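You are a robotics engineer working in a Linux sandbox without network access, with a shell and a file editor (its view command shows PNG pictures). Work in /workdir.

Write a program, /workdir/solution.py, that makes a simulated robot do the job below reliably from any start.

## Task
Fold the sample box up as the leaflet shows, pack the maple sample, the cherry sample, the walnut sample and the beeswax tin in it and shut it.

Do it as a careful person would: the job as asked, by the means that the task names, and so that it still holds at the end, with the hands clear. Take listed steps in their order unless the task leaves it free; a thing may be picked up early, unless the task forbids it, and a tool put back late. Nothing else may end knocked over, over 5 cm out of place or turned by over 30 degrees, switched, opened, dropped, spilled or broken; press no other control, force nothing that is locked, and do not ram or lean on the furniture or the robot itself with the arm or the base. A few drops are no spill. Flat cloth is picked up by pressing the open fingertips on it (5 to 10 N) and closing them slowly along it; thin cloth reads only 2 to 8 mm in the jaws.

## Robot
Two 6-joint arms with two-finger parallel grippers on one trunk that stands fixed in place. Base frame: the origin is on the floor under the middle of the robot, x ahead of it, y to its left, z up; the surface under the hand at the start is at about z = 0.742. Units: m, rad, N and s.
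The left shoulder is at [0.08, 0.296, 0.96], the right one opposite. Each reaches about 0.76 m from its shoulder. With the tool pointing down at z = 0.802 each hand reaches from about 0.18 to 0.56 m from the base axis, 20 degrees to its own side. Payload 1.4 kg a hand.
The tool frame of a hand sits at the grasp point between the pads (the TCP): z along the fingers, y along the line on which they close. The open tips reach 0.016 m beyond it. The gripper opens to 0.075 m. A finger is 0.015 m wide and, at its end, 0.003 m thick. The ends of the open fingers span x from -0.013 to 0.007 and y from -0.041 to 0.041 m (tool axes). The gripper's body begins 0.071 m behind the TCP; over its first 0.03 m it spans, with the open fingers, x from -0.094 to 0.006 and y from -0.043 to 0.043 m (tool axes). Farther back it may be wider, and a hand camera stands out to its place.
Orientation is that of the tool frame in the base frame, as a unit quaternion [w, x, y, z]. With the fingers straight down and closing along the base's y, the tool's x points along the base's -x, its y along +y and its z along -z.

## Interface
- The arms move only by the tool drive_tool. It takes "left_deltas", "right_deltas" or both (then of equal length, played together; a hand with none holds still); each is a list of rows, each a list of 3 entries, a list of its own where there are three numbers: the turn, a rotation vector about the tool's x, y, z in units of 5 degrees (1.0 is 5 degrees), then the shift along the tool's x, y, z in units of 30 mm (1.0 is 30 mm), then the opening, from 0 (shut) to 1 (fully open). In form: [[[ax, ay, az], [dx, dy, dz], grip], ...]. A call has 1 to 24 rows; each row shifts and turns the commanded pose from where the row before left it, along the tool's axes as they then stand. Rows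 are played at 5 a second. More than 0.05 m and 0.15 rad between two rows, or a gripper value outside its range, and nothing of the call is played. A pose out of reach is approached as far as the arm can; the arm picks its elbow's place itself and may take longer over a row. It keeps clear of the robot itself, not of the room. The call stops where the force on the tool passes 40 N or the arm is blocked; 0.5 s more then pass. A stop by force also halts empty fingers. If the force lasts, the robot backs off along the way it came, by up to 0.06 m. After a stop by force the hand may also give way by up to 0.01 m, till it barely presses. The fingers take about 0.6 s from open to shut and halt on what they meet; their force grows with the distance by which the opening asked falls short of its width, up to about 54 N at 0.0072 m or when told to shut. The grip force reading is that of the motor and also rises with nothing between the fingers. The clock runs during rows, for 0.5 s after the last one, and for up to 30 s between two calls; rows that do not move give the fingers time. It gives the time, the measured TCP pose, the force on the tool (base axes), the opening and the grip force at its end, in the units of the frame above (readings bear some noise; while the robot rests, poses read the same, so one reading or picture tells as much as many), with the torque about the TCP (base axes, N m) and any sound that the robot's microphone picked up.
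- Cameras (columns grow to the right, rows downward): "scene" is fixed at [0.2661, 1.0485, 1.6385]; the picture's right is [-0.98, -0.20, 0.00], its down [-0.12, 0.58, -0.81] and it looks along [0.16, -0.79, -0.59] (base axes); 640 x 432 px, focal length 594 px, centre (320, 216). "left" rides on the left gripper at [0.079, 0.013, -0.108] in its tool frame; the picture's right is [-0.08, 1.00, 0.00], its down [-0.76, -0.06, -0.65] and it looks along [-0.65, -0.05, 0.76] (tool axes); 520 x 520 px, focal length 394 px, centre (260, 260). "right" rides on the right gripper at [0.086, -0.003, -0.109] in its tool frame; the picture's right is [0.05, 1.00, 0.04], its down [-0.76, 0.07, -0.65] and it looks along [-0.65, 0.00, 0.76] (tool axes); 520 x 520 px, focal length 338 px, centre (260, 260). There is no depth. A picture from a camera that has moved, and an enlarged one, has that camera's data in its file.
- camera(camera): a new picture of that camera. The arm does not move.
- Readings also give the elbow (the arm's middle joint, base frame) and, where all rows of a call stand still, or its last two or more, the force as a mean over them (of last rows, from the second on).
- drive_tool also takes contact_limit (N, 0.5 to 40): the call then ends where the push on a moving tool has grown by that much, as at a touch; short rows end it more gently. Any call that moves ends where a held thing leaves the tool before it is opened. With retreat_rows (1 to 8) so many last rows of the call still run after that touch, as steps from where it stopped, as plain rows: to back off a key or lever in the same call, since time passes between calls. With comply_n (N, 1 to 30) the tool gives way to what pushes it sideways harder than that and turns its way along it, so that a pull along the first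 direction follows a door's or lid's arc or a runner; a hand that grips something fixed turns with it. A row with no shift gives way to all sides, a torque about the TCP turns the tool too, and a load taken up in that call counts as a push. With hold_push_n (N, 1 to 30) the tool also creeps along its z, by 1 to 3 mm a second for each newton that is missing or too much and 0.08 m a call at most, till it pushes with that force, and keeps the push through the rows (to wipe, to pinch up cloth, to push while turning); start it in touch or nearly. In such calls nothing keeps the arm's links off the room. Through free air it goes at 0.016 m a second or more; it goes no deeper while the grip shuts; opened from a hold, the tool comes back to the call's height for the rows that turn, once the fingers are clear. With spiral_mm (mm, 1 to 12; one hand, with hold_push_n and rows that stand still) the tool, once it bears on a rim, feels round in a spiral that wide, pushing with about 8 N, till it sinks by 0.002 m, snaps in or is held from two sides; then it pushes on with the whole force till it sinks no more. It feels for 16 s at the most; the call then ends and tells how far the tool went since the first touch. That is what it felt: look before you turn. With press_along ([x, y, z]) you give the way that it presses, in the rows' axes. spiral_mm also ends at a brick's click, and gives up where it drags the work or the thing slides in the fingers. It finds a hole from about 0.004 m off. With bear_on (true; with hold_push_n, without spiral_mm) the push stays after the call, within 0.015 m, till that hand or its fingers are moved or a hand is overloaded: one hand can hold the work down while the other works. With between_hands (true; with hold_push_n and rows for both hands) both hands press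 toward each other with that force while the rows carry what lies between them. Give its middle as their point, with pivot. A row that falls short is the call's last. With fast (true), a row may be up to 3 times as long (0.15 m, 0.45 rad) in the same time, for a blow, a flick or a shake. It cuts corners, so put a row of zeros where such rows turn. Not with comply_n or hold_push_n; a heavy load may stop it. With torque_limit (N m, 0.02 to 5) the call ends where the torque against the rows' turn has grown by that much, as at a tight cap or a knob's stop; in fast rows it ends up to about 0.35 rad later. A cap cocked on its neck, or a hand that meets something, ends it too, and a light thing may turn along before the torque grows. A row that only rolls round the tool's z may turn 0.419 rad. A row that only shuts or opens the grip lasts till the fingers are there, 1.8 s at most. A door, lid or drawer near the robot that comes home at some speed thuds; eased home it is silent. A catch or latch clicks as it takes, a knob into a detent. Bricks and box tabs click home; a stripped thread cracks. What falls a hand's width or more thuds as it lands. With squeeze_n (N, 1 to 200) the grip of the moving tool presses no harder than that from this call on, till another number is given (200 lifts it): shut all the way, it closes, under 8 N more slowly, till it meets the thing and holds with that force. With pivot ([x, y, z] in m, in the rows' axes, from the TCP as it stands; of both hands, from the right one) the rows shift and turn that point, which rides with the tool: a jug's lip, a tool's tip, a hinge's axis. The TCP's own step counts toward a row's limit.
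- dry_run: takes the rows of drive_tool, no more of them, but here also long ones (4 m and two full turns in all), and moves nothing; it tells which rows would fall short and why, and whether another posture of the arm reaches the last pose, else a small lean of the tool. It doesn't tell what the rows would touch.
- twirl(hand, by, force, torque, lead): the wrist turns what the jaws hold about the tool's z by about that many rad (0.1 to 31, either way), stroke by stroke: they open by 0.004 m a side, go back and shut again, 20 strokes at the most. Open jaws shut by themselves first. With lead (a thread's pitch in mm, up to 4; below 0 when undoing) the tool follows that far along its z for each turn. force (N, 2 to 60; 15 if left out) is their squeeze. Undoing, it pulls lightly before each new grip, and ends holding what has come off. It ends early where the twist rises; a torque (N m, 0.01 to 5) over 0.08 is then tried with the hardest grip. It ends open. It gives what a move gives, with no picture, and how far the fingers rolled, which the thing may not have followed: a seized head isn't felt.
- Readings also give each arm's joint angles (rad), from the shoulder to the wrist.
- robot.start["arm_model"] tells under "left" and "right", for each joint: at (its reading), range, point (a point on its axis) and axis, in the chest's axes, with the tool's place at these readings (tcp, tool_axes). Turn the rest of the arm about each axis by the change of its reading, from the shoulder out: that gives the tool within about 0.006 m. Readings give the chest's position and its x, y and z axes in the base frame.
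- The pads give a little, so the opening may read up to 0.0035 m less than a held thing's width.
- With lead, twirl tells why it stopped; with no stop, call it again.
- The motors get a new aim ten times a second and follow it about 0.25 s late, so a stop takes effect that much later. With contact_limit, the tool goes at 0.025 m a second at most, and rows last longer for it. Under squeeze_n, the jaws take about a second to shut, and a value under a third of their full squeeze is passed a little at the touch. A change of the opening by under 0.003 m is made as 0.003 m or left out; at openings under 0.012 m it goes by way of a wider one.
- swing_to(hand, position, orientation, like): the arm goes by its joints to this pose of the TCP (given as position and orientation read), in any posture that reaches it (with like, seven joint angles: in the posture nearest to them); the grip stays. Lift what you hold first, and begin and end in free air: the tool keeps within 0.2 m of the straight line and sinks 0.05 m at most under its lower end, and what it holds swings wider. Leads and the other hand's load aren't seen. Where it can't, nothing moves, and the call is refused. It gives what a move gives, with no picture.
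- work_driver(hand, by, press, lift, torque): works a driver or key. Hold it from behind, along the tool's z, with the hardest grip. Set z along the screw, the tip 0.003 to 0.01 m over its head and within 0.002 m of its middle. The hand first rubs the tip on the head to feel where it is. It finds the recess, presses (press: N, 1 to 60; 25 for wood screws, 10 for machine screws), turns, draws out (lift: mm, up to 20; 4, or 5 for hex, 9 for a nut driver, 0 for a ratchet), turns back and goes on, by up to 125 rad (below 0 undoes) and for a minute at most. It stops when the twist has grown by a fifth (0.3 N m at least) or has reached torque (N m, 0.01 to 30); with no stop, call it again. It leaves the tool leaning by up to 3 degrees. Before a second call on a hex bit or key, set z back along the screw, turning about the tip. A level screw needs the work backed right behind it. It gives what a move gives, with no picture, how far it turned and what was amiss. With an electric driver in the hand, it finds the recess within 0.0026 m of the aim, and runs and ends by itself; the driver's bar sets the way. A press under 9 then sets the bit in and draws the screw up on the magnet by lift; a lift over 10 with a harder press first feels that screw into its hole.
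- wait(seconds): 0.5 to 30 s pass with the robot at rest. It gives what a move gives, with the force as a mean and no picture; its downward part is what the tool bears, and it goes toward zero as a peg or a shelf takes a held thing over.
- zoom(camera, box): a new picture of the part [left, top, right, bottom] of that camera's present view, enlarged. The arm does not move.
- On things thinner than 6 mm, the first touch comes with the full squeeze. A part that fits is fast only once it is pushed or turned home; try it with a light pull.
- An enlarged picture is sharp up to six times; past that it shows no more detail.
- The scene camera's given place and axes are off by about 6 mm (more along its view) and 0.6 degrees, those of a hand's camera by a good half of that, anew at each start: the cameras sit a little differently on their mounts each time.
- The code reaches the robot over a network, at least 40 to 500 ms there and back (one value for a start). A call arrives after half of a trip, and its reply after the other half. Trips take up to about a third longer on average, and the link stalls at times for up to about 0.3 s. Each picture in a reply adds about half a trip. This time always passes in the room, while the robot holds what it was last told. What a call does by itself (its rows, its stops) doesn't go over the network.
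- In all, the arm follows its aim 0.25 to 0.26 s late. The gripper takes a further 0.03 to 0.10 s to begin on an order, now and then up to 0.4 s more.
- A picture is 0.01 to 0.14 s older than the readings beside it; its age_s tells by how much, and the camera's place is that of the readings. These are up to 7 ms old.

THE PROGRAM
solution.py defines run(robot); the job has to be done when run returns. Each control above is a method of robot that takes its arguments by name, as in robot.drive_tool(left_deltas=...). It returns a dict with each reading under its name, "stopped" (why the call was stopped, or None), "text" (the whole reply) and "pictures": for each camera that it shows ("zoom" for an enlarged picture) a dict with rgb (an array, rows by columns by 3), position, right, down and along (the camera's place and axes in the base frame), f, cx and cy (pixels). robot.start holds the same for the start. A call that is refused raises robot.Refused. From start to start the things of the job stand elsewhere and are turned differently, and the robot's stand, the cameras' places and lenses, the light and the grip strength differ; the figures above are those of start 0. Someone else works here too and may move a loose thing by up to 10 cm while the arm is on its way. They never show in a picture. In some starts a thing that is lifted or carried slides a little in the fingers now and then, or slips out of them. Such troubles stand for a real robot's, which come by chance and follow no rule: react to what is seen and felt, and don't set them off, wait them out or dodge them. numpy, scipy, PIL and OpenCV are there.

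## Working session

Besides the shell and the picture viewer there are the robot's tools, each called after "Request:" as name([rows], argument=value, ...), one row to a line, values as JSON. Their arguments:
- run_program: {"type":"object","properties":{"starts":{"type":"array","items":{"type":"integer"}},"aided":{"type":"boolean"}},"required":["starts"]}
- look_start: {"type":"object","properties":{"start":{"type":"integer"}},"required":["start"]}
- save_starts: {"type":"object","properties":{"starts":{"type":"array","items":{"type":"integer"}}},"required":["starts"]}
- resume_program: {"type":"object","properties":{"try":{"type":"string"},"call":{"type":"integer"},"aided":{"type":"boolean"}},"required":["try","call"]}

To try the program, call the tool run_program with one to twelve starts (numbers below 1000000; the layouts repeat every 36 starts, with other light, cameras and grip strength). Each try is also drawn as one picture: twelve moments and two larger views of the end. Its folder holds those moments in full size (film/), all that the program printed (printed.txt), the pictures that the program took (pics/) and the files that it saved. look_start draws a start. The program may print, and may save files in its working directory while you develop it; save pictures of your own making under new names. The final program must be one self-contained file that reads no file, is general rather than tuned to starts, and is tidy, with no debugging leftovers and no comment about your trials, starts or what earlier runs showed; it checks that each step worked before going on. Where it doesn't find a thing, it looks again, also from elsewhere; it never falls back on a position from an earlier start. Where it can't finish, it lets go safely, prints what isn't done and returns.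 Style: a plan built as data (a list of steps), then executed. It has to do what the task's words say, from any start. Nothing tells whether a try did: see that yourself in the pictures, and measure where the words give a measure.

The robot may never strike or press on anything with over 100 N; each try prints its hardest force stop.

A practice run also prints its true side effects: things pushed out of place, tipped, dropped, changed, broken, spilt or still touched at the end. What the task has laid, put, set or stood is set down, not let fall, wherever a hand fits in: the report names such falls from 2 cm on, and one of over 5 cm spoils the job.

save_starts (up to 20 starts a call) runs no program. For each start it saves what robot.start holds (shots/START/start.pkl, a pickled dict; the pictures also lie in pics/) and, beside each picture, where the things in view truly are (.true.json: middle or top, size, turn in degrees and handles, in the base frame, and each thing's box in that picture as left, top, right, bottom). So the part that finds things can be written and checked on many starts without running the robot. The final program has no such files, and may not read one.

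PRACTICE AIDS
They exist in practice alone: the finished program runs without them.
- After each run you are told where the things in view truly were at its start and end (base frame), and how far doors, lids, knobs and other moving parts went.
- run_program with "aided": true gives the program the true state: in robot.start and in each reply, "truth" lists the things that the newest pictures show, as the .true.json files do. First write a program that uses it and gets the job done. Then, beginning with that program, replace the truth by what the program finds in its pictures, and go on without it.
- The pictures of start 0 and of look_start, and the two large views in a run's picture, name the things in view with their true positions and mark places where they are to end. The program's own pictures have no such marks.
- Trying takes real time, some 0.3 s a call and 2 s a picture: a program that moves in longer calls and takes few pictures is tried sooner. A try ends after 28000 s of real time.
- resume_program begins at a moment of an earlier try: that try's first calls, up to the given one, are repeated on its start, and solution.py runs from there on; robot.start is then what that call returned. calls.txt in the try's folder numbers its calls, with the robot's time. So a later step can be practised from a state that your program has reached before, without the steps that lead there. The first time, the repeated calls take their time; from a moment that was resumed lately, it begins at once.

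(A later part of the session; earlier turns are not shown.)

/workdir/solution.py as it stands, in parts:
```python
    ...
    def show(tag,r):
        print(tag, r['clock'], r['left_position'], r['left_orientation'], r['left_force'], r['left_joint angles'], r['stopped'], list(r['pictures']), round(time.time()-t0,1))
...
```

```bash
cd /workdir; cut -c1-1200 runs/$(ls runs | tail -1)/printed.txt
```

```text
start 0.0 [0.3185, 0.2317, 0.9723] [-0.004, -0.001, 1.0, -0.001] [-0.2, 0.5, -0.1] [0.22, 0.154, 0.0, 1.693, 1.304, 1.567, 0.222] None ['scene', 'right', 'left'] 0.0
clock: 0.9
left_position: [0.3186, 0.2317, 0.9723]
left_orientation: [-0.004, -0.001, 1.0, -0.001]
left_force: [0.7, -0.2, 0.2]
left_mean force: [0.35, 0.23, 0.08]
left_wrist_torque: [-0.01, -0.01, 0.0]
left_finger_gap: 0.0749
left_gripper_force: 0.0
left_joint angles: [0.22, 0.154, 0.0, 1.693, 1.304, 1.567, 0.222]
left_elbow: [0.1191, 0.2869, 1.2209]
right_position: [0.268, -0.0414, 0.967]
right_orientation: [-0.006, -0.003, 1.0, -0.01]
right_force: [0.1, -0.5, -0.2]
right_mean force: [-0.32, -0.14, -0.12]
right_wrist_torque: [-0.01, 0.0, -0.03]
right_finger_gap: 0.0749
right_gripper_force: 0.0
right_joint angles: [0.801, 0.365, 0.0, 1.445, 1.353, 1.576, 0.796]
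right_elbow: [0.139, -0.2181, 1.2069]
left joints allow a turn about the tool's z of: [2.443, -1.92]
chest position: [-0.0, 0.0001, 0.96]
chest axes: [[1.0, 0.0, 0.0], [0.0, 1.0, 0.0], [0.0, 0.0, 1.0]]
dict_keys(['stopped', 'text', 'clock', 'left_position', 'left_orientation', 'left_force', 'left_mean force', 'left_wrist_torque', 'left_finger_gap', 'left_gripper_force', 'left_joint angles', 'left_elbow', 'right_position', 'right_orientation', 'right_force', 'right_mean force', 'right_wrist_torque', 'right_finger_gap', 'right_gripper_force', 'right_joint angles', 'right_elbow', "left joints allow a turn about the tool's z of", 'chest position', 'chest axes', 'truth', 'pictures'])
zero 0.9 [0.3186, 0.2317, 0.9723] [-0.004, -0.001, 1.0, -0.001] [0.7, -0.2, 0.2] [0.22, 0.154, 0.0, 1.693, 1.304, 1.567, 0.222] None [] 0.4
x 1.9 [0.3464, 0.231, 0.9716] [-0.004, -0.002, 1.0, -0.001] [-5.8, 0.8, -3.0] [0.204, 0.258, 0.0, 1.569, 1.323, 1.567, 0.206] None [] 0.8
x 2.9 [0.3772, 0.2309, 0.9709] [-0.003, -0.002, 1.0, -0.001] [-6.7, 0.5, -2.6] [0.187, 0.375, 0.0, 1.414, 1.356, 1.567, 0.19] None [] 1.3
x 3.9 [0.4066, 0.2313, 0.9708] [-0.004, -0.002, 1.0, -0.001] [-8.3, 1.0, -2.9] [0.173, 0.503, 0.0, 1.232, 1.415, 1.567, 0.176] None [] 1.7
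zero 4.9 [0.407, 0.2311, 0.9709] [-0.003, -0.002, 1.0, -0.001] [-3.1, -0.7, -2.1] [0.173, 0.501, 0.0, 1.232, 1.414, 1.567, 0.176] None [] 2.2
zero 6.0 [0.407, 0.2311, 0.9709] [-0.003, -0.002, 1.0, -0.001] [-2.8, -1.4, -1.3] [0.173, 0.501, 0.0, 1.232, 1.414, 1.567, 0.176] None [] 2.6
zero 7.0 [0.407, 0.2311, 0.9709] [-0.003, -0.002, 1.0, -0.001] [-2.7, 0.8, -1.3] [0.173, 0.501, 0.0, 1.232, 1.414, 1.567, 0.176] None [] 3.1
1mm down 8.0 [0.407, 0.2307, 0.9702] [-0.004, -0.002, 1.0, -0.001] [-2.4, -1.2, -0.8] [0.173, 0.504, 0.0, 1.232, 1.414, 1.567, 0.176] None [] 3.6
1mm down 9.0 [0.407, 0.2307, 0.9701] [-0.004, -0.002, 1.0, -0.001] [-2.4, -0.3, -0.6] [0.173, 0.504, 0.0, 1.232, 1.414, 1.567, 0.176] None [] 4.0
1mm down 10.0 [0.4076, 0.2309, 0.9697] [-0.003, -0.002, 1.0, -0.001] [-5.1, 1.0, -2.0] [0.173, 0.504, 0.0, 1.232, 1.41, 1.567, 0.176] None [] 4.5
1mm down 11.0 [0.4082, 0.2306, 0.9696] [-0.002, -0.002, 1.0, -0.001] [-0.9, 0.3, 1.2] [0.173, 0.504, 0.0, 1.232, 1.407, 1.567, 0.176] None [] 4.9
1mm down 12.0 [0.4083, 0.2307, 0.9694] [-0.002, -0.002, 1.0, -0.001] [-0.4, -1.0, 1.4] [0.173, 0.504, 0.0, 1.234, 1.407, 1.567, 0.176] None [] 5.5
1mm down 13.0 [0.4084, 0.2306, 0.9679] [-0.002, -0.002, 1.0, -0.001] [0.2, -0.4, 0.9] [0.173, 0.504, 0.0, 1.239, 1.401, 1.567, 0.176] None [] 6.0
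1mm down 14.0 [0.4085, 0.2305, 0.9679] [-0.002, -0.002, 1.0, -0.001] [-0.1, 0.3, 2.3] [0.173, 0.504, 0.0, 1.239, 1.401, 1.567, 0.176] None [] 6.4
1mm down 15.0 [0.4086, 0.2306, 0.9665] [-0.002, -0.002, 1.0, -0.001] [-0.3, -0.6, 0.5] [0.173, 0.504, 0.0, 1.244, 1.396, 1.567, 0.176] None [] 6.9
1mm up 16.0 [0.4086, 0.2306, 0.9665] [-0.002, -0.002, 1.0, -0.001] [-0.7, -0.3, 0.1] [0.173, 0.504, 0.0, 1.244, 1.396, 1.567, 0.176] None [] 7.3
1mm up 17.0 [0.4085, 0.2306, 0.9666] [-0.002, -0.002, 1.0, -0.001] [-0.7, -1.0, 0.7] [0.173, 0.504, 0.0, 1.244, 1.396, 1.567, 0.176] None [] 7.8
1mm up 18.0 [0.4082, 0.2307, 0.9667] [-0.003, -0.002, 1.0, -0.001] [-2.3, 0.3, -0.8] [0.173, 0.504, 0.0, 1.243, 1.398, 1.567, 0.176] None [] 8.3
1mm up 19.1 [0.4079, 0.2308, 0.9674] [-0.003, -0.002, 1.0, -0.001] [-2.7, 0.3, -0.5] [0.173, 0.504, 0.0, 1.241, 1.401, 1.567, 0.176] None [] 8.7
1mm up 20.1 [0.4086, 0.2305, 0.9688] [-0.003, -0.002, 1.0, -0.001] [-2.5, 0.0, -1.2] [0.173, 0.508, 0.0, 1.23, 1.408, 1.567, 0.176] None [] 9.1
1mm up 21.1 [0.4086, 0.2306, 0.9693] [-0.003, -0.002, 1.0, -0.001] [-2.6, 1.0, -1.3] [0.173, 0.508, 0.0, 1.229, 1.41, 1.567, 0.176] None [] 9.6
1mm up 22.1 [0.4082, 0.2307, 0.9699] [-0.003, -0.002, 1.0, -0.001] [-2.1, 0.6, -1.8] [0.173, 0.508, 0.0, 1.229, 1.412, 1.567, 0.176] None [] 10.1
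1mm up 23.1 [0.4083, 0.2307, 0.9711] [-0.003, -0.002, 1.0, -0.001] [-1.9, 0.0, -1.2] [0.173, 0.508, 0.0, 1.223, 1.417, 1.567, 0.176] None [] 10.5
1mm y 24.1 [0.4087, 0.2318, 0.9714] [-0.003, -0.002, 1.0, -0.001] [-2.8, 0.0, -1.3] [0.171, 0.508, 0.0, 1.222, 1.417, 1.569, 0.175] None [] 11.0
1mm y 25.1 [0.4089, 0.2328, 0.9714] [-0.003, -0.002, 1.0, -0.001] [1.0, -0.7, -0.1] [0.168, 0.506, 0.0, 1.222, 1.417, 1.569, 0.171] None [] 11.4
1mm y 26.1 [0.409, 0.2339, 0.9715] [-0.003, -0.002, 1.0, -0.001] [-0.4, 0.1, 0.0] [0.166, 0.508, 0.0, 1.222, 1.417, 1.569, 0.169] None [] 11.8
1mm y 27.1 [0.409, 0.2338, 0.9715] [-0.003, -0.002, 1.0, -0.001] [-0.8, 0.3, 0.1] [0.166, 0.508, 0.0, 1.222, 1.417, 1.569, 0.169] None [] 12.3
1mm y 28.1 [0.4093, 0.2351, 0.9714] [-0.002, -0.002, 1.0, -0.001] [1.9, -0.5, 1.1] [0.162, 0.506, 0.0, 1.222, 1.417, 1.569, 0.166] None [] 12.8
1mm y 29.2 [0.4094, 0.2366, 0.9715] [-0.003, -0.001, 1.0, -0.001] [1.4, -0.8, 0.3] [0.159, 0.508, 0.0, 1.222, 1.417, 1.569, 0.161] None [] 13.2
1mm y 30.2 [0.4096, 0.2378, 0.9711] [-0.003, -0.002, 1.0, -0.001] [2.3, 0.1, 1.4] [0.155, 0.506, 0.0, 1.223, 1.417, 1.569, 0.159] None [] 13.6
1mm y 31.2 [0.4097, 0.2385, 0.9714] [-0.003, -0.001, 1.0, -0.001] [5.8, -0.8, 2.4] [0.154, 0.506, 0.0, 1.222, 1.417, 1.569, 0.155] None [] 14.1
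-x 32.2 [0.3799, 0.2417, 0.9715] [-0.004, -0.001, 1.0, 0.0] [6.1, 0.2, 2.3] [0.157, 0.382, 0.0, 1.403, 1.365, 1.569, 0.161] None [] 14.7
-x 33.2 [0.3495, 0.2405, 0.9724] [-0.006, -0.001, 1.0, 0.0] [5.3, 0.6, 2.5] [0.175, 0.265, 0.0, 1.555, 1.332, 1.567, 0.176] None [] 15.1
-x 34.2 [0.3204, 0.2396, 0.9719] [-0.005, -0.001, 1.0, -0.001] [6.8, 0.8, 2.5] [0.194, 0.154, 0.0, 1.693, 1.304, 1.567, 0.195] None [] 15.6
{'stopped': None, 'text': 'left hand would fall short: row 1 (row 1: joint 4 at its end (1 is at the shoulder); short by 0.469 m and 0.0 rad; no clear posture reaches the last pose from here)', 'left hand would fall short': 'row 1 (row 1: joint 4 at its end (1 is at the shoulder); short by 0.469 m and 0.0 rad; no clear posture reaches the last pose from here)', 'truth': [{'name': 'sample box', 'centre': [0.441, -0.019, 0.737], 'size': [0.193, 0.163, 0.003], 'yaw': -159.0, 'tilt': 0, 'foot_top_z': [0.736, 0.739]}, {'name': 'maple sample', 'centre': [0.522, 0.287, 0.744], 'size': [0.094, 0.038, 0.017], 'yaw': 90.0, 'tilt': 0, 'foot_top_z': [0.736, 0.753]}, {'name': 'sample box inside', 'top': [0.442, -0.02, 0.739], 'size': [0.166, 0.126], 'yaw': -159.0}, {'name': 'cherry sample', 'centre': [0.386, 0.282, 0.744], 'size': [0.094, 0.038, 0.017], 'yaw': -52.0, 'tilt': 0, 'foot_top_z': [0.736, 0.753]}, {'name': 'walnut sample', 'centre': [0.685, 0.321, 0.744], 'size': [0.094, 0.038, 0.017], 'yaw': 93.0, 'tilt': 0, 'foot_top_z': [0.736, 0.753]}, {'name': 'beeswax tin', 'centre': [0.312, -0.243, 0.745], 'size': [0.048, 0.048, 0.018], 'yaw': -84.0, 'tilt': 0, 'foot_top_z': [0.736, 0.754]}, {
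clock: 36.4
left_position: [0.3199, 0.2398, 0.9715]
left_orientation: [-0.006, -0.001, 1.0, 0.0]
left_force: [1.8, -0.2, 0.7]
left_mean force: [2.13, 0.21, 0.74]
left_wrist_torque: [0.0, 0.01, -0.04]
left_finger_gap: 0.0749
left_gripper_force: 0.0
left_joint angles: [0.194, 0.154, 0.0, 1.695, 1.304, 1.567, 0.194]
left_elbow: [0.1191, 0.288, 1.2211]
right_position: [0.268, -0.0414, 0.967]
right_orientation: [-0.006, -0.003, 1.0, -0.01]
right_force: [-0.1, 0.0, -0.8]
right_mean force: [-0.29, 0.18, -0.05]
right_wrist_torque: [0.03, -0.02, 0.01]
right_finger_gap: 0.0749
right_gripper_force: 0.1
right_joint angles: [0.801, 0.365, 0.0, 1.445, 1.353, 1.576, 0.796]
right_elbow: [0.139, -0.218, 1.2071]
chest position: [-0.0, 0.0001, 0.96]
chest axes: [[1.0, 0.0, 0.0], [0.0, 1.0, 0.0], [0.0, 0.0, 1.0]]
taken dict_keys(['stopped', 'text', 'taken', 'truth', 'pictures'])
[{'name': 'sample box', 'centre': [0.441, -0.019, 0.737], 'size': [0.193, 0.163, 0.003], 'yaw': -159.0, 'tilt': 0, 'foot_top_z': [0.736, 0.739]}, {'name': 'maple sample', 'centre': [0.522, 0.287, 0.744], 'size': [0.094, 0.038, 0.017], 'yaw': 90.0, 'tilt': 0, 'foot_top_z': [0.736, 0.753]}, {'name': 'sample box inside', 'top': [0.442, -0.02, 0.739], 'size': [0.166, 0.126], 'yaw': -159.0}, {'name': 'cherry sample', 'centre': [0.386, 0.282, 0.744], 'size': [0.094, 0.038, 0.017], 'yaw': -52.0, 'tilt': 0, 'foot_top_z': [0.736, 0.753]}, {'name': 'walnut sample', 'centre': [0.685, 0.321, 0.744], 'size': [0.094, 0.038, 0.017], 'yaw': 93.0, 'tilt': 0, 'foot_top_z': [0.736, 0.753]}, {'name': 'beeswax tin', 'centre': [0.312, -0.243, 0.745], 'size': [0.048, 0.048, 0.018], 'yaw': -84.0, 'tilt': 0, 'foot_top_z': [0.736, 0.754]}, {'name': 'sample box right side', 'centre': [0.327, -0.062, 0.737], 'moves': 'turns', 'axis': [-0.35, 0.94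, 0.0], 'pivot': [0.351, -0.053, 0.737], 'now': 0.0, 'shut_open': [90.0, 0.0]}, {'name': 'sample box right front ear', 'centre': [0.289, 0.039, 0.737], 'handles': [[0.285, 0.061, 0.737]], 'moves': 'turns', 'axis': [0.94, 0.35, 0.0], 'pivot': [0.299, 0.011, 0.737], 'no
17.14249086380005
clock: 38.1
left_position: [0.3496, 0.0994, 0.8492]
left_orientation: [0.0, 0.004, 1.0, -0.002]
left_force: [-4.8, 2.5, -1.1]
left_wrist_torque: [0.02, 0.09, -0.06]
left_finger_gap: 0.0749
left_gripper_force: 0.1
left_joint angles: [0.541, 0.541, 0.0, 1.663, 0.935, 1.567, 0.534]
left_elbow: [0.1939, 0.22, 1.186]
right_position: [0.2683, -0.0417, 0.967]
right_orientation: [-0.006, -0.003, 1.0, -0.01]
right_force: [1.3, 1.1, 1.0]
right_wrist_torque: [-0.01, -0.03, 0.02]
right_finger_gap: 0.0749
right_gripper_force: 0.0
right_joint angles: [0.799, 0.365, 0.0, 1.445, 1.353, 1.576, 0.796]
right_elbow: [0.14, -0.218, 1.2071]
chest position: [-0.0, 0.0001, 0.96]
chest axes: [[1.0, 0.0, 0.0], [0.0, 1.0, 0.0], [0.0, 0.0, 1.0]]
17.786603212356567
```

```bash
cd /workdir; mkdir -p src exp; cat > src/kin.py <<'E'
import numpy as np
import cv2
from scipy.optimize import least_squares
from scipy.spatial.transform import Rotation

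# ---------------------------------------------------------------- geometry

HANDS = ("left", "right")
JOINTS = [0, 1, 3, 4, 5, 6]
EX, EY, EZ = np.eye(3)


def vec(*values):
    return np.array(values, float)


def unit(v):
    v = np.asarray(v, float)
    return v / np.linalg.norm(v)


def rot(rotvec):
    return cv2.Rodrigues(np.asarray(rotvec, float))[0]


def rotvec_of(matrix):
    return Rotation.from_matrix(matrix).as_rotvec()


def turn(axis, degrees):
    return rot(unit(axis) * np.radians(degrees))


def pose(rotation=None, position=(0, 0, 0)):
    T = np.eye(4)
    if rotation is not None:
        T[:3, :3] = rotation
    T[:3, 3] = position
    return T


def inverse(T):
    return pose(T[:3, :3].T, -T[:3, :3].T @ T[:3, 3])


def apply(T, points):
    return np.asarray(points, float) @ T[:3, :3].T + T[:3, 3]


def about(point, rotation):
    """The motion that turns space about a point."""
    return pose(rotation, point - rotation @ point)


def blend(A, B, share):
    step = rotvec_of(A[:3, :3].T @ B[:3, :3])
    return pose(A[:3, :3] @ rot(step * share), A[:3, 3] + (B[:3, 3] - A[:3, 3]) * share)


def difference(A, B):
    """Shift and turn, in the outer frame, that lead from pose A to pose B."""
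    return np.concatenate([B[:3, 3] - A[:3, 3], rotvec_of(B[:3, :3] @ A[:3, :3].T)])


def read_pose(reply, hand):
    w, x, y, z = reply[hand + "_orientation"]
    return pose(Rotation.from_quat([x, y, z, w]).as_matrix(), reply[hand + "_position"])


def read_joints(reply, hand):
    return np.array(reply[hand + "_joint angles"], float)[JOINTS]


class Chain:
    """Kinematics of one arm, as its motors see it."""

    def __init__(self, start, hand):
        model = start["arm_model"][hand]
        chest = pose(np.array(start["chest axes"], float).T, start["chest position"])
        self.rest = np.array(model["at"])[JOINTS]
        self.low, self.high = np.array(model["range"])[JOINTS].T
        self.points = apply(chest, np.array(model["point"])[JOINTS])
        self.axes = np.array([unit(chest[:3, :3] @ model["axis"][j]) for j in JOINTS])
        axes = Rotation.from_matrix(chest[:3, :3] @ np.array(model["tool_axes"]).T).as_matrix()
        self.tool = pose(axes, apply(chest, model["tcp"]))

    def links(self, q):
        """How each link has moved from the posture of the model."""
        T, out = np.eye(4), []
        for point, axis, angle in zip(self.points, self.axes, q - self.rest):
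            T = T @ about(point, rot(axis * angle))
            out.append(T)
        return out

    def frames(self, q):
        """The tool's pose, and a point and the direction of each joint's axis."""
        links = self.links(q)
        points = np.array([apply(T, p) for T, p in zip(links, self.points)])
        axes = np.array([T[:3, :3] @ a for T, a in zip(links, self.axes)])
        return links[-1] @ self.tool, points, axes

    def forward(self, q):
        return self.links(q)[-1] @ self.tool

    def jacobian(self, q):
        T, points, axes = self.frames(q)
        return T, np.vstack([np.cross(axes, T[:3, 3] - points).T, axes.T])

    def solve(self, goal, seed, margin=0.0):
        """Joint angles near seed that reach the pose, and what is left over (m)."""
        q = np.array(seed, float)
        weight = vec(1, 1, 1, 0.2, 0.2, 0.2)
        for _ in range(60):
            T, J = self.jacobian(q)
            miss = difference(T, goal) * weight
            if np.linalg.norm(miss) < 2e-5:
                break
            J = J * weight[:, None]
            step = np.linalg.solve(J.T @ J + 1e-5 * np.eye(6), J.T @ miss)
            step *= min(1.0, 0.4 / np.abs(step).max())
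            before, q = q, np.clip(q + step, self.low + margin, self.high - margin)
            if np.abs(q - before).max() < 1e-5:
                break
        return q, np.linalg.norm(miss)
E
cat > src/dev0.py <<'E'

import pickle, time
def tool_axes(along, xhint):
    z=unit(along); x=unit(np.asarray(xhint,float)-z*(z@xhint)); return np.column_stack([x,np.cross(z,x),z])
class Bot:
    def __init__(s, robot):
        s.robot=robot; s.last=robot.start
        s.chain={h:Chain(robot.start,h) for h in HANDS}
        s.cmd={h:read_pose(s.last,h) for h in HANDS}
        s.grip={h:min(1,s.last[h+'_finger_gap']/0.0749) for h in HANDS}
        s.log=[]; s.n=0
    def rows(s,h,path,grips):
        out=[];A=s.cmd[h]
        for B,g in zip(path,grips):
            D=inverse(A)@B
            out.append([list(map(float,rotvec_of(D[:3,:3])/np.radians(5))),list(map(float,D[:3,3]/0.03)),float(g)]);A=B
        return out
    def move(s, step=0.04, ang=0.14, grip={}, hold=0, opts={}, **goals):
        goals={h:(g if isinstance(g,list) else [g]) for h,g in goals.items()}
        for h in grip: goals.setdefault(h,[s.cmd[h]])
        m=max(len(g) for g in goals.values())
        paths={h:[] for h in goals}; cur=dict(s.cmd)
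        for k in range(m):
            tg={h:g[min(k,len(g)-1)] for h,g in goals.items()}
            n=1
            for h in goals:
                d=difference(cur[h],tg[h]); n=max(n,int(np.ceil(np.linalg.norm(d[:3])/step)),int(np.ceil(np.linalg.norm(d[3:])/ang)))
            for h in goals:
                paths[h]+=[blend(cur[h],tg[h],(i+1)/n) for i in range(n)]; cur[h]=tg[h]
        for h in goals: paths[h]+=[paths[h][-1]]*hold
        s.grip.update(grip)
        N=len(next(iter(paths.values())))
        for i in range(0,N,24):
            kw={h+'_deltas':s.rows(h,p[i:i+24],[s.grip[h]]*24) for h,p in paths.items()}
            s.last=s.robot.drive_tool(**kw,**opts)
            for h,p in paths.items(): s.cmd[h]=p[i:i+24][-1]
            s.log.append(dict(kind='move',cmd=dict(s.cmd),r={k:v for k,v in s.last.items() if k!='pictures'}))
            if s.last['stopped']:
                print('STOP',s.last['stopped'])
                for h in paths: s.cmd[h]=read_pose(s.last,h)
                return False
        return True
    def joint_move(s,h,goal,seed=None):
        c=s.chain[h]; q0,_=c.solve(s.cmd[h],read_joints(s.last,h)); q1,e=c.solve(goal,q0 if seed is None else seed,0.03)
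        if e>1e-3: print('unreachable',e); return False
        n=int(np.ceil(np.abs(q1-q0).max()/0.07))+1
        return s.move(**{h:[c.forward(q0+(q1-q0)*(i+1)/n) for i in range(n)]},step=0.049,ang=0.149)
    def pic(s,cam,box=None,tag=''):
        r=s.robot.camera(camera=cam) if box is None else s.robot.zoom(camera=cam,box=[int(b) for b in box])
        p=r['pictures'][cam if box is None else 'zoom']
        s.log.append(dict(kind='pic',cam=cam,tag=tag,pic=p,truth=r.get('truth'),cmd=dict(s.cmd),r={k:v for k,v in s.last.items() if k!='pictures'}))
        s.truth=r.get('truth')
        return p
    def zoom_at(s,P,half,tag=''):
        c=s.scene if hasattr(s,'scene') else s.robot.start['pictures']['scene']; d=np.asarray(P)-c['position']; z=d@c['along']
        u=c['cx']+c['f']*(d@c['right'])/z; v=c['cy']+c['f']*(d@c['down'])/z; h=c['f']*half/z; w=h*640/432
        u=np.clip(u,w,640-w); v=np.clip(v,h,432-h)
        return s.pic('scene',[u-w,v-h,u+w,v+h],tag)
    def save(s):
        pickle.dump(dict(start=s.robot.start,log=s.log),open('log.pkl','wb'))
E
cat > exp/e1.py <<'E'

def run(robot):
    b=Bot(robot)
    try:
        c=robot.start['pictures']['scene']
        b.joint_move('left',pose(tool_axes(-EZ,-EX),[0.25,0.5,1.0]))
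        P=vec(0.42,-0.2,0.86)
        # gripper portraits
        for g in (1,0):
            b.move(grip={'right':g},hold=3)
            for yaw in (-100,-60,-20,25,70,110):
                for along in ([0,0,-1],[0,-0.6,-0.8]):
                    R=tool_axes(along,-EX)@turn(EZ,-yaw)
                    if b.joint_move('right',pose(R,P)):
                        b.zoom_at(P-R[:,2]*0.05-R[:,0]*0.02,0.1,'grip')
            b.pic('right',tag='fingers')
        b.move(grip={'right':1},hold=3)
        rng=np.random.default_rng(0)
        for h,sg in (('right',-1),('left',1)):
            n=0
            while n<28:
                ch=b.chain[h]
                tgt=vec(0.45,-0.06,0.74)+rng.uniform(-1,1,3)*[0.05,0.12,0]
                tilt=rng.uniform(0,60); az=rng.uniform(0,360)
                R=turn([np.cos(np.radians(az)),np.sin(np.radians(az)),0],tilt)@tool_axes(-EZ,-EX)@turn(EZ,rng.uniform(-180,180))
                view=R@unit([-0.4,0,0.9])
                if view[2]>-0.55: continue
                cam=tgt-view*rng.uniform(0.26,0.4)
                T=pose(R,cam-R@vec(0.08,0,-0.108))
                if T[2,3]<0.84 or T[0,3]>0.55 or T[0,3]<0.25 or cam[0]>0.6 or cam[0]<0.17: continue
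                q,e=ch.solve(T,ch.rest,0.1)
                if e>1e-3: continue
                _,pts,_=ch.frames(q)
                if pts[3:,0].max()>0.58 or pts[3:,0].min()<0.2: continue
                q0=read_joints(b.last,h)
                if min(ch.forward(q0+(q-q0)*t)[2,3] for t in np.linspace(0,1,10))<0.82: continue
                if max(ch.forward(q0+(q-q0)*t)[0,3] for t in np.linspace(0,1,10))>0.58: continue
                b.joint_move(h,T,q); b.move(**{h:b.cmd[h]})
                b.pic(h,tag='cal'); n+=1
            b.joint_move(h,pose(tool_axes(-EZ,-EX),[0.25,0.5*sg,1.0]))
        b.zoom_at([0.45,-0.06,0.74],0.22,'blank')
    finally:
        b.save()
E
cat src/kin.py src/dev0.py exp/e1.py > solution.py
```

```text
(no output)
```

Request:
run_program(starts=[2], aided=true)

```text
start 2: the program ran to its end; ended at 511 s after 241 calls; force stops 0; side effects: none; picture: runs/005_start2/film.png
truly, at the start (base frame, m): sample box middle [0.441, -0.019, 0.737], turned -159.0 degrees; maple sample middle [0.522, 0.287, 0.744], turned 90.0 degrees; sample box inside top [0.442, -0.02, 0.739], turned -159.0 degrees; cherry sample middle [0.386, 0.282, 0.744], turned -52.0 degrees; walnut sample middle [0.685, 0.321, 0.744], turned 93.0 degrees; beeswax tin middle [0.312, -0.243, 0.745], turned -84.0 degrees; sample box right side middle [0.327, -0.062, 0.737], turned to 0.0 degrees (shut 90.0, open 0.0); sample box right front ear middle [0.289, 0.039, 0.737], turned to -0.0 degrees (shut 90.0, open 0.0); sample box inner wall middle [0.383, 0.135, 0.737], turned to -0.0 degrees (shut 90.0, open 0.0); sample box wall top middle [0.393, 0.109, 0.737], turned to -0.0 degrees (shut 90.0, open 0.0); sample box right back ear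 middle [0.365, -0.162, 0.737], turned to 0.0 degrees (shut 90.0, open 0.0); sample box front wall middle [0.403, 0.082, 0.737], turned to -0.0 degrees (shut 90.0, open 0.0); sample box left front ear middle [0.517, 0.125, 0.737], turned to -0.0 degrees (shut 90.0, open 0.0); sample box back wall middle [0.479, -0.119, 0.737], turned to -0.0 degrees (shut 90.0, open 0.0); sample box right lid wing middle [0.412, -0.257, 0.737], turned to 0.0 degrees (shut 90.0, open 0.0); sample box left side middle [0.555, 0.025, 0.737], turned to 0.0 degrees (shut 90.0, open 0.0)
truly, at the end (base frame, m): sample box middle [0.441, -0.019, 0.737], turned -159.0 degrees; maple sample middle [0.522, 0.287, 0.744], turned 90.0 degrees; sample box inside top [0.442, -0.02, 0.739], turned -159.0 degrees; cherry sample middle [0.386, 0.282, 0.744], turned -52.0 degrees; walnut sample middle [0.685, 0.321, 0.744], turned 93.0 degrees; beeswax tin middle [0.312, -0.243, 0.745], turned -84.0 degrees; sample box right lid wing middle [0.412, -0.257, 0.737], turned to 0.0 degrees (shut 90.0, open 0.0); sample box lid flap middle [0.55, -0.305, 0.737], turned to 0.0 degrees (shut 90.0, open 0.0); sample box right back ear middle [0.365, -0.162, 0.737], turned to 0.0 degrees (shut 90.0, open 0.0); maple panel middle [0.428, 0.871, 0.812], turned -36.0 degrees
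truly, parts that move: sample box right side turns from 90 (shut) to 0 (open) degrees: 0 at the start, 0 to 0 on the way, 0 at the end; sample box right front ear turns from 90 (shut) to 0 (open) degrees: -0 at the start, -0 to -0 on the way, -0 at the end; sample box inner wall turns from 90 (shut) to 0 (open) degrees: -0 at the start, -0 to -0 on the way, -0 at the end; sample box wall top turns from 90 (shut) to 0 (open) degrees: -0 at the start, -0 to -0 on the way, -0 at the end; sample box right back ear turns from 90 (shut) to 0 (open) degrees: 0 at the start, 0 to 0 on the way, 0 at the end; sample box front wall turns from 90 (shut) to 0 (open) degrees: -0 at the start, -0 to -0 on the way, -0 at the end; sample box left front ear turns from 90 (shut) to 0 (open) degrees: -0 at the start, -0 to -0 on the way, -0 at the end; sample box back wall turns from 90 (shut) to 0 (open) degrees: -0 at the start, -0 to -0 on the way, -0 at the end
unreachable 0.04968307356400261
unreachable 0.4596056079574194
unreachable 0.3882558591520286
```

```bash
cd /workdir; ls -la runs/005_start2; cat runs/005_start2/printed.txt; df -h . | tail -1; cat > tools/show.py <<'E'
import sys,pickle,glob,re
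from PIL import Image, ImageDraw
# usage: show.py run tagregex cols scale [slice]
run=sorted(glob.glob(f'/workdir/runs/{sys.argv[1]}*'))[-1] if sys.argv[1]!='last' else sorted(glob.glob('/workdir/runs/*'),key=lambda p:int(p.split('/')[-1].split('_')[0]))[-1]
L=pickle.load(open(run+'/log.pkl','rb'))['log']
P=[e for e in L if e['kind']=='pic']
sel=[(i,e) for i,e in enumerate(P) if re.search(sys.argv[2],e['cam']+':'+e['tag'])]
if len(sys.argv)>5: sel=eval('sel['+sys.argv[5]+']')
cols=int(sys.argv[3]);sc=float(sys.argv[4])
ims=[Image.fromarray(e['pic']['rgb']) for i,e in sel]
ims=[i.resize((int(i.width*sc),int(i.height*sc)),Image.LANCZOS) for i in ims]
w=max(i.width for i in ims);h=max(i.height for i in ims)
M=Image.new('RGB',(w*cols,h*((len(ims)+cols-1)//cols)));d=ImageDraw.Draw(M)
for k,i in enumerate(ims):
    M.paste(i,((k%cols)*w,(k//cols)*h)); d.text(((k%cols)*w+3,(k//cols)*h+3),f"{sel[k][0]} {sel[k][1]['tag']}",fill=(255,255,0))
M.save('/tmp/m.png'); print(run,len(ims),M.size)
E
python3 tools/show.py 005 grip 4 0.75
```

```text
total 68728
drwxr-xr-x 4 agent agent     4096 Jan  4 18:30 .
drwxr-xr-x 5 agent agent     4096 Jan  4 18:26 ..
-rw-r--r-- 1 agent agent     5017 Jan  1  1970 calls.txt
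drwxr-xr-x 2 agent agent     4096 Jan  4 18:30 film
-rw-r--r-- 1 agent agent  1453259 Jan  1  1970 film.png
-rw-r--r-- 1 agent agent 68880150 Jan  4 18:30 log.pkl
drwxr-xr-x 2 agent agent     4096 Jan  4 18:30 pics
-rw-r--r-- 1 agent agent       94 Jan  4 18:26 printed.txt
-rw-r--r-- 1 agent agent     9276 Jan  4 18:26 solution.py
unreachable 0.04968307356400261
unreachable 0.4596056079574194
unreachable 0.3882558591520286
/dev/vda        252G  1.6G   80G   2% /
/workdir/runs/005_start2 21 (1920, 1944)
```

View /tmp/m.png

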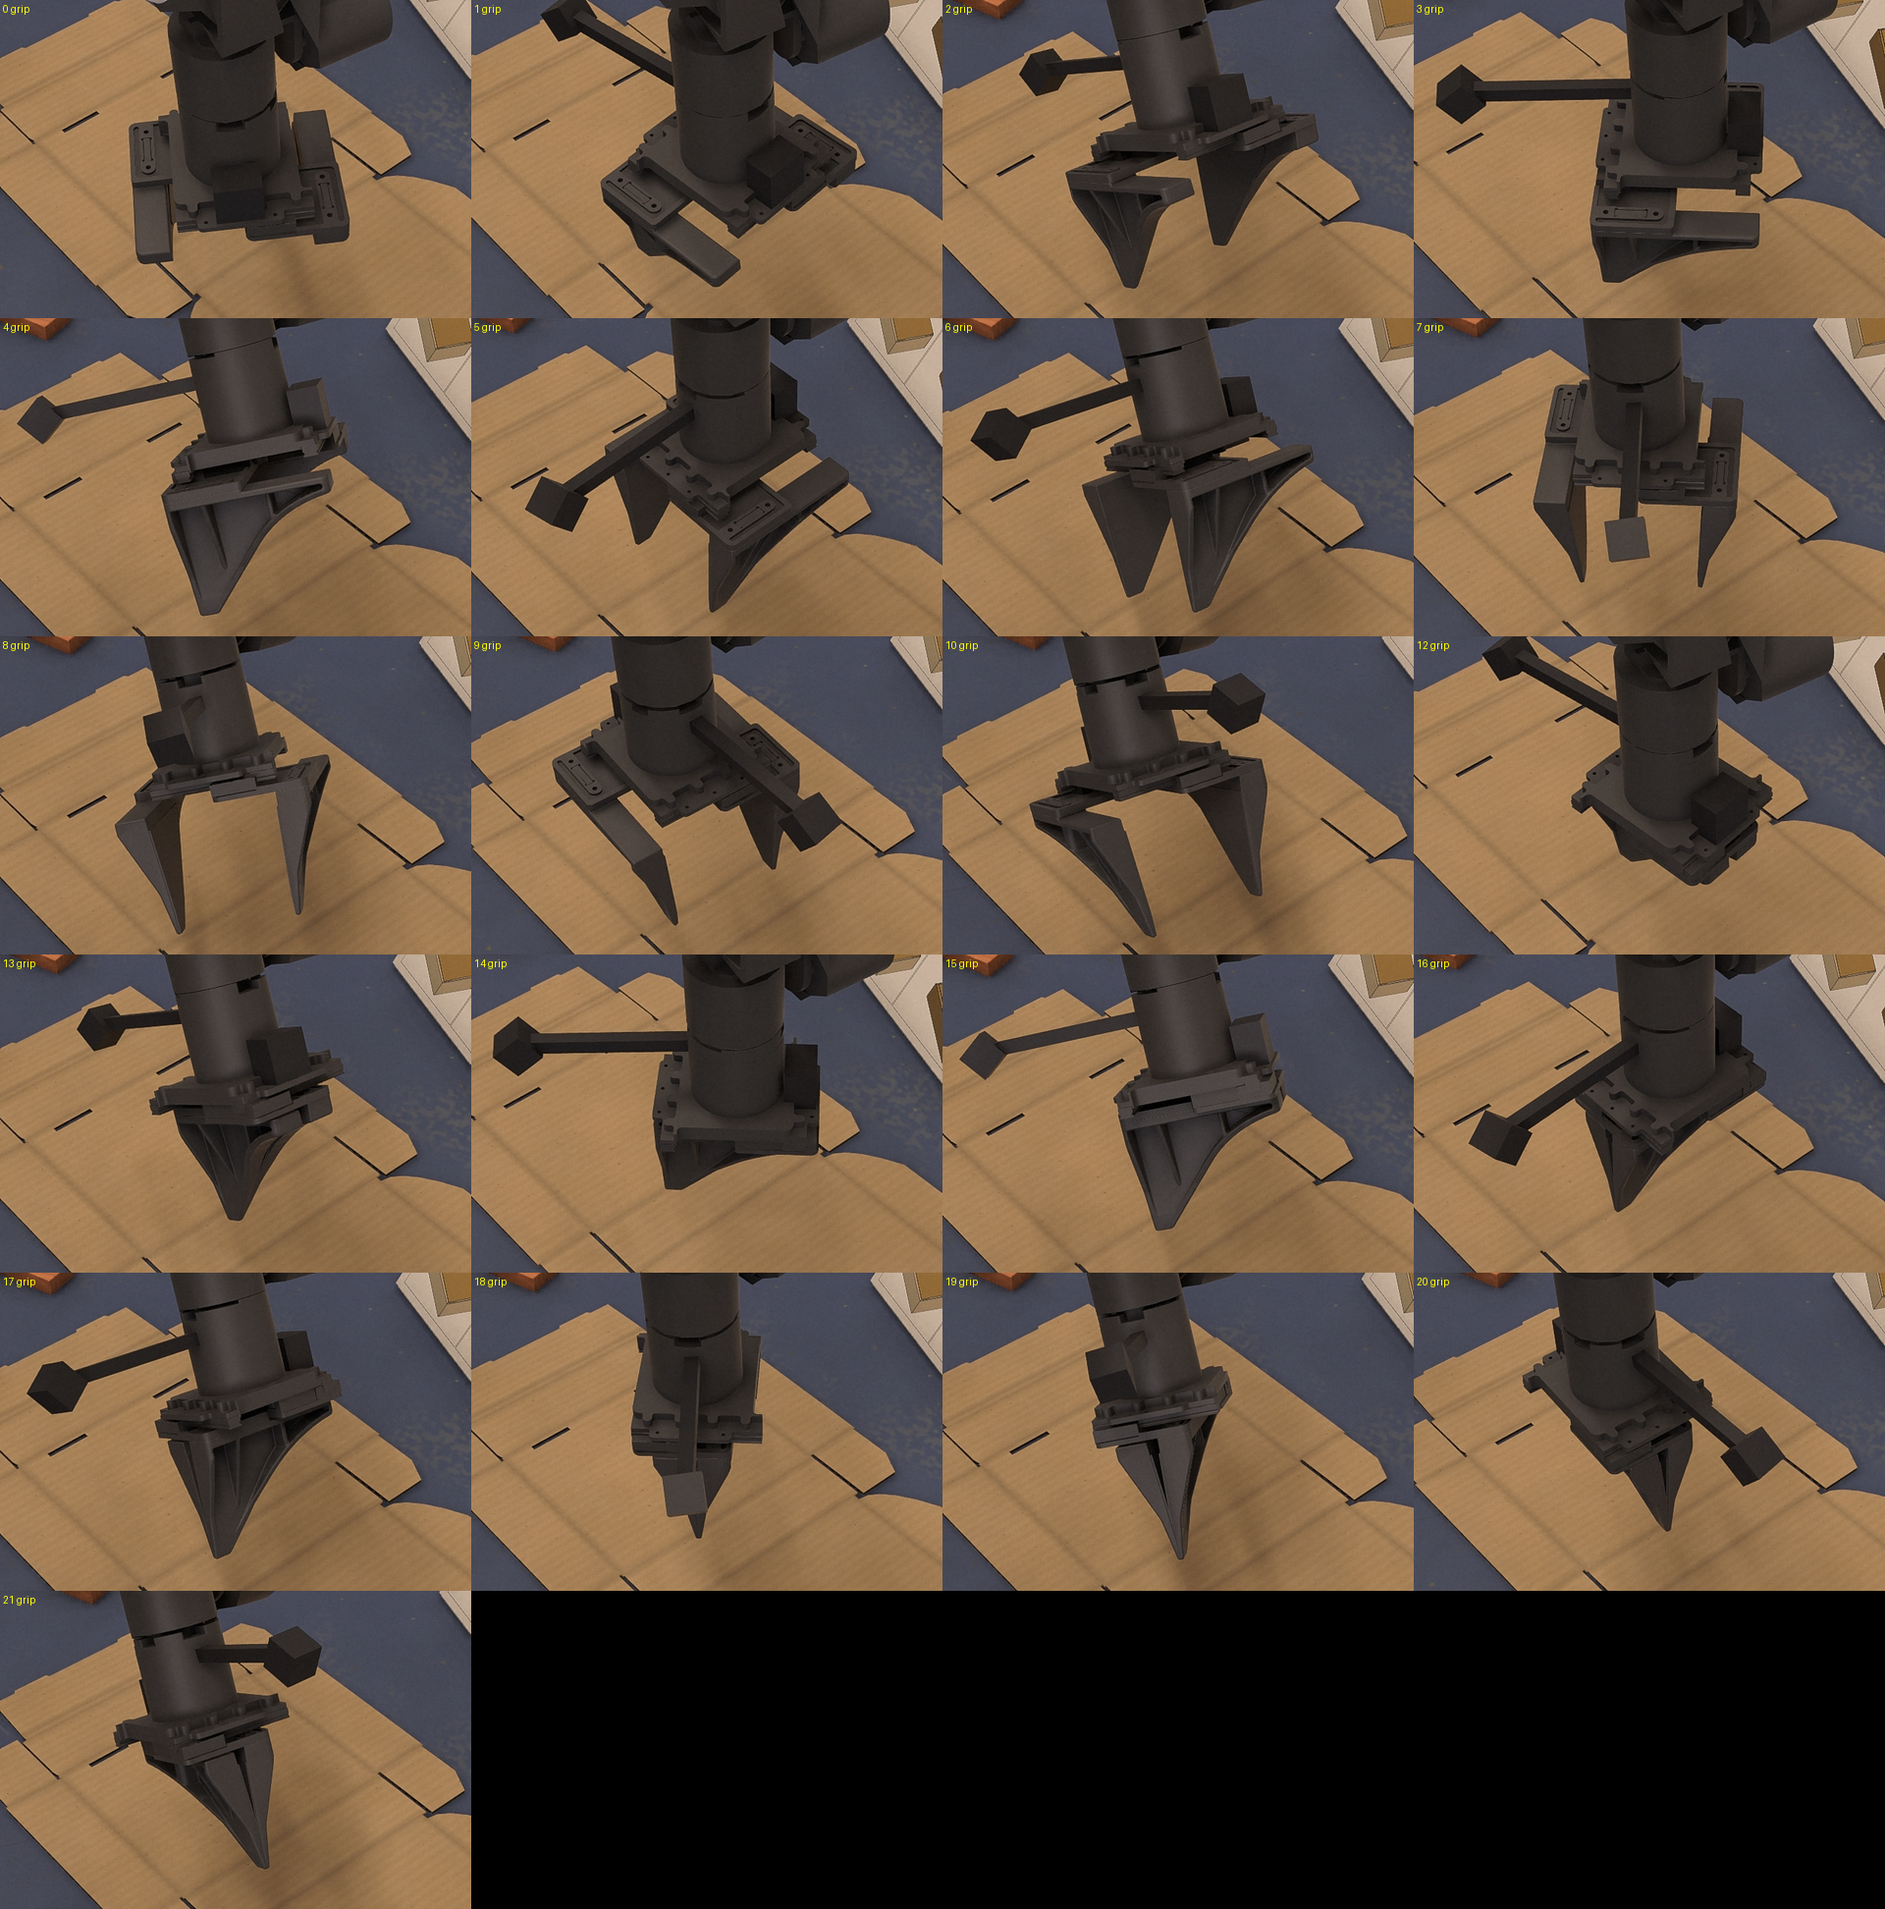

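```bash
cd /workdir; cat > /tmp/b.py <<'E'
import json,pickle,numpy as np,cv2
from collections import defaultdict
# average truth in box frame
D=defaultdict(list)
for s in range(36):
    T={}
    for c in ['scene','left','right']:
        for t in json.load(open(f'shots/{s}/pics/000_{c}.true.json'))['things']: T[t['name']]=t
    b=T['sample box']; c=np.array(b['centre']); a=np.radians(b['yaw'])
    # refine yaw
    num=den=0
    for n in ['lid','lid flap','inner wall','wall top','front wall','back wall']:
        t=T.get('sample box '+n)
        if t:
            for k in ('centre','pivot'):
                d=np.array(t[k])-c; u=d[0]*np.cos(a)+d[1]*np.sin(a); v=-d[0]*np.sin(a)+d[1]*np.cos(a); num+=-u*v; den+=v*v
    a+=num/den
    R=np.array([[np.cos(a),-np.sin(a),0],[np.sin(a),np.cos(a),0],[0,0,1]])
    for n,t in T.items():
        if 'pivot' in t:
            D[n].append(np.r_[(np.array(t['pivot'])-c)@R*1000,(np.array(t['centre'])-c)@R*1000,np.array(t['axis'])@R, (np.array(t.get('handles',[c])[0])-c)@R*1000])
    if s<36: print(s,[T[n]['size'] for n in ('maple sample','cherry sample','beeswax tin') if n in T][::2],end=' ')
np.set_printoptions(precision=1,suppress=True,linewidth=200)
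print()
for n in D: print(n[11:].ljust(16),np.mean(D[n],0),np.std(D[n],0)[:2])
L=pickle.load(open('runs/005_start2/log.pkl','rb'))['log']
p=[e for e in L if e['kind']=='pic'][-1]['pic']
a=np.radians(-159.2); R=np.array([[np.cos(a),-np.sin(a),0],[np.sin(a),np.cos(a),0],[0,0,1]])
S=3000
vv,uu=np.meshgrid(np.arange(-0.22,0.36,1/S),np.arange(-0.18,0.18,1/S))
P=np.stack([uu,vv,0*uu],-1)@R.T+[0.441,-0.019,0.7388]-p['position']
z=P@p['along'];X=p['cx']+p['f']*(P@p['right'])/z;Y=p['cy']+p['f']*(P@p['down'])/z
im=cv2.remap(p['rgb'],X.astype('f')-.5,Y.astype('f')-.5,cv2.INTER_CUBIC)
cv2.imwrite('/tmp/m.png',im[...,::-1])
E
python3 /tmp/b.py
```

```text
0 [[0.095, 0.038, 0.019]] 1 [[0.102, 0.041, 0.018], [0.053, 0.053, 0.019]] 2 [[0.094, 0.038, 0.017], [0.048, 0.048, 0.018]] 3 [[0.101, 0.04, 0.019], [0.049, 0.049, 0.02]] 4 [[0.098, 0.039, 0.019], [0.05, 0.05, 0.02]] 5 [[0.093, 0.037, 0.018], [0.046, 0.046, 0.018]] 6 [[0.105, 0.042, 0.017], [0.054, 0.054, 0.02]] 7 [[0.105, 0.042, 0.018], [0.049, 0.049, 0.021]] 8 [[0.104, 0.041, 0.017]] 9 [[0.107, 0.043, 0.019], [0.048, 0.048, 0.019]] 10 [[0.094, 0.037, 0.019], [0.052, 0.052, 0.02]] 11 [[0.098, 0.039, 0.017], [0.05, 0.05, 0.019]] 12 [[0.096, 0.038, 0.018], [0.049, 0.049, 0.018]] 13 [[0.108, 0.043, 0.018], [0.048, 0.048, 0.018]] 14 [[0.096, 0.038, 0.018], [0.046, 0.046, 0.018]] 15 [[0.1, 0.04, 0.018], [0.047, 0.047, 0.019]] 16 [[0.099, 0.039, 0.017], [0.053, 0.053, 0.019]] 17 [[0.107, 0.043, 0.017], [0.049, 0.049, 0.019]] 18 [[0.093, 0.037, 0.019], [0.047, 0.047, 0.019]] 19 [[0.093, 0.037, 0.017], [0.053, 0.053, 0.018]] 20 [[0.101, 0.04, 0.019], [0.051, 0.051, 0.02]] 21 [[0.098, 0.039, 0.019], [0.052, 0.052, 0.018]] 22 [[0.093, 0.037, 0.017], [0.048, 0.048, 0.02]] 23 [[0.098, 0.039, 0.019], [0.054, 0.054, 0.02]] 24 [[0.095, 0.038, 0.019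], [0.049, 0.049, 0.018]] 25 [[0.105, 0.042, 0.019], [0.051, 0.051, 0.018]] 26 [[0.094, 0.038, 0.017], [0.052, 0.052, 0.02]] 27 [[0.094, 0.038, 0.017], [0.051, 0.051, 0.019]] 28 [[0.098, 0.039, 0.017], [0.048, 0.048, 0.019]] 29 [[0.1, 0.04, 0.018], [0.054, 0.054, 0.018]] 30 [[0.102, 0.041, 0.017], [0.052, 0.052, 0.018]] 31 [[0.104, 0.042, 0.018], [0.046, 0.046, 0.02]] 32 [[0.104, 0.042, 0.018], [0.05, 0.05, 0.02]] 33 [[0.103, 0.041, 0.018], [0.053, 0.053, 0.02]] 34 [[0.107, 0.043, 0.018], [0.051, 0.051, 0.02]] 35 [[0.105, 0.042, 0.019], [0.05, 0.05, 0.019]] 
right lid wing   [ 91.9 209.3   0.  111.6 212.4   0.    0.   -1.    0.  126.9 224.4   0. ] [0.4 0.4]
right back ear   [122.7  78.    0.  122.  106.7   0.    1.    0.    0.  117.7 128.8   0. ] [0.3 0.5]
right side       [ 96.4   0.    0.  122.1  -0.1   0.    0.   -1.    0.    0.    0.    0. ] [0.4 0.5]
lid              [ -0.2 132.6   0.   -0.1 209.3   0.    1.    0.    0.    0.    0.    0. ] [0.4 0.5]
back wall        [ -0.   81.6   0.   -0.  107.3   0.    1.    0.    0.    0.    0.    0. ] [0.3 0.5]
right front ear  [ 122.6  -78.3    0.   121.9 -107.7    0.    -1.    -0.     0.   117.7 -130.3    0. ] [0.3 0.5]
lid flap         [ -0.1 285.5   0.   -0.1 306.7   0.    1.    0.    0.   -0.2 320.6   0. ] [0.3 0.5]
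left lid wing    [ -92.   209.4    0.  -111.6  212.5    0.    -0.     1.     0.  -126.9  224.4    0. ] [0.3 0.4]
left back ear    [-122.9   78.1    0.  -122.1  106.7    0.     1.     0.     0.  -111.8  128.6    0. ] [0.4 0.4]
wall top         [  -0.1 -132.6    0.    -0.1 -136.2    0.    -1.    -0.     0.     0.     0.     0. ] [0.3 0.4]
inner wall       [  -0.1 -139.4    0.    -0.1 -164.5    0.    -1.    -0.     0.    -0.1 -181.7    0. ] [0.4 0.4]
front wall       [  -0.1  -81.6    0.    -0.1 -107.4    0.    -1.     0.     0.     0.     0.     0. ] [0.4 0.4]
left front ear   [-122.9  -78.1    0.  -122.1 -107.4    0.    -1.    -0.     0.  -111.9 -130.2    0. ] [0.2 0.4]
left side        [ -96.7    0.1    0.  -122.2   -0.1    0.     0.     1.     0.     0.     0.     0. ] [0.4 0.5]
```

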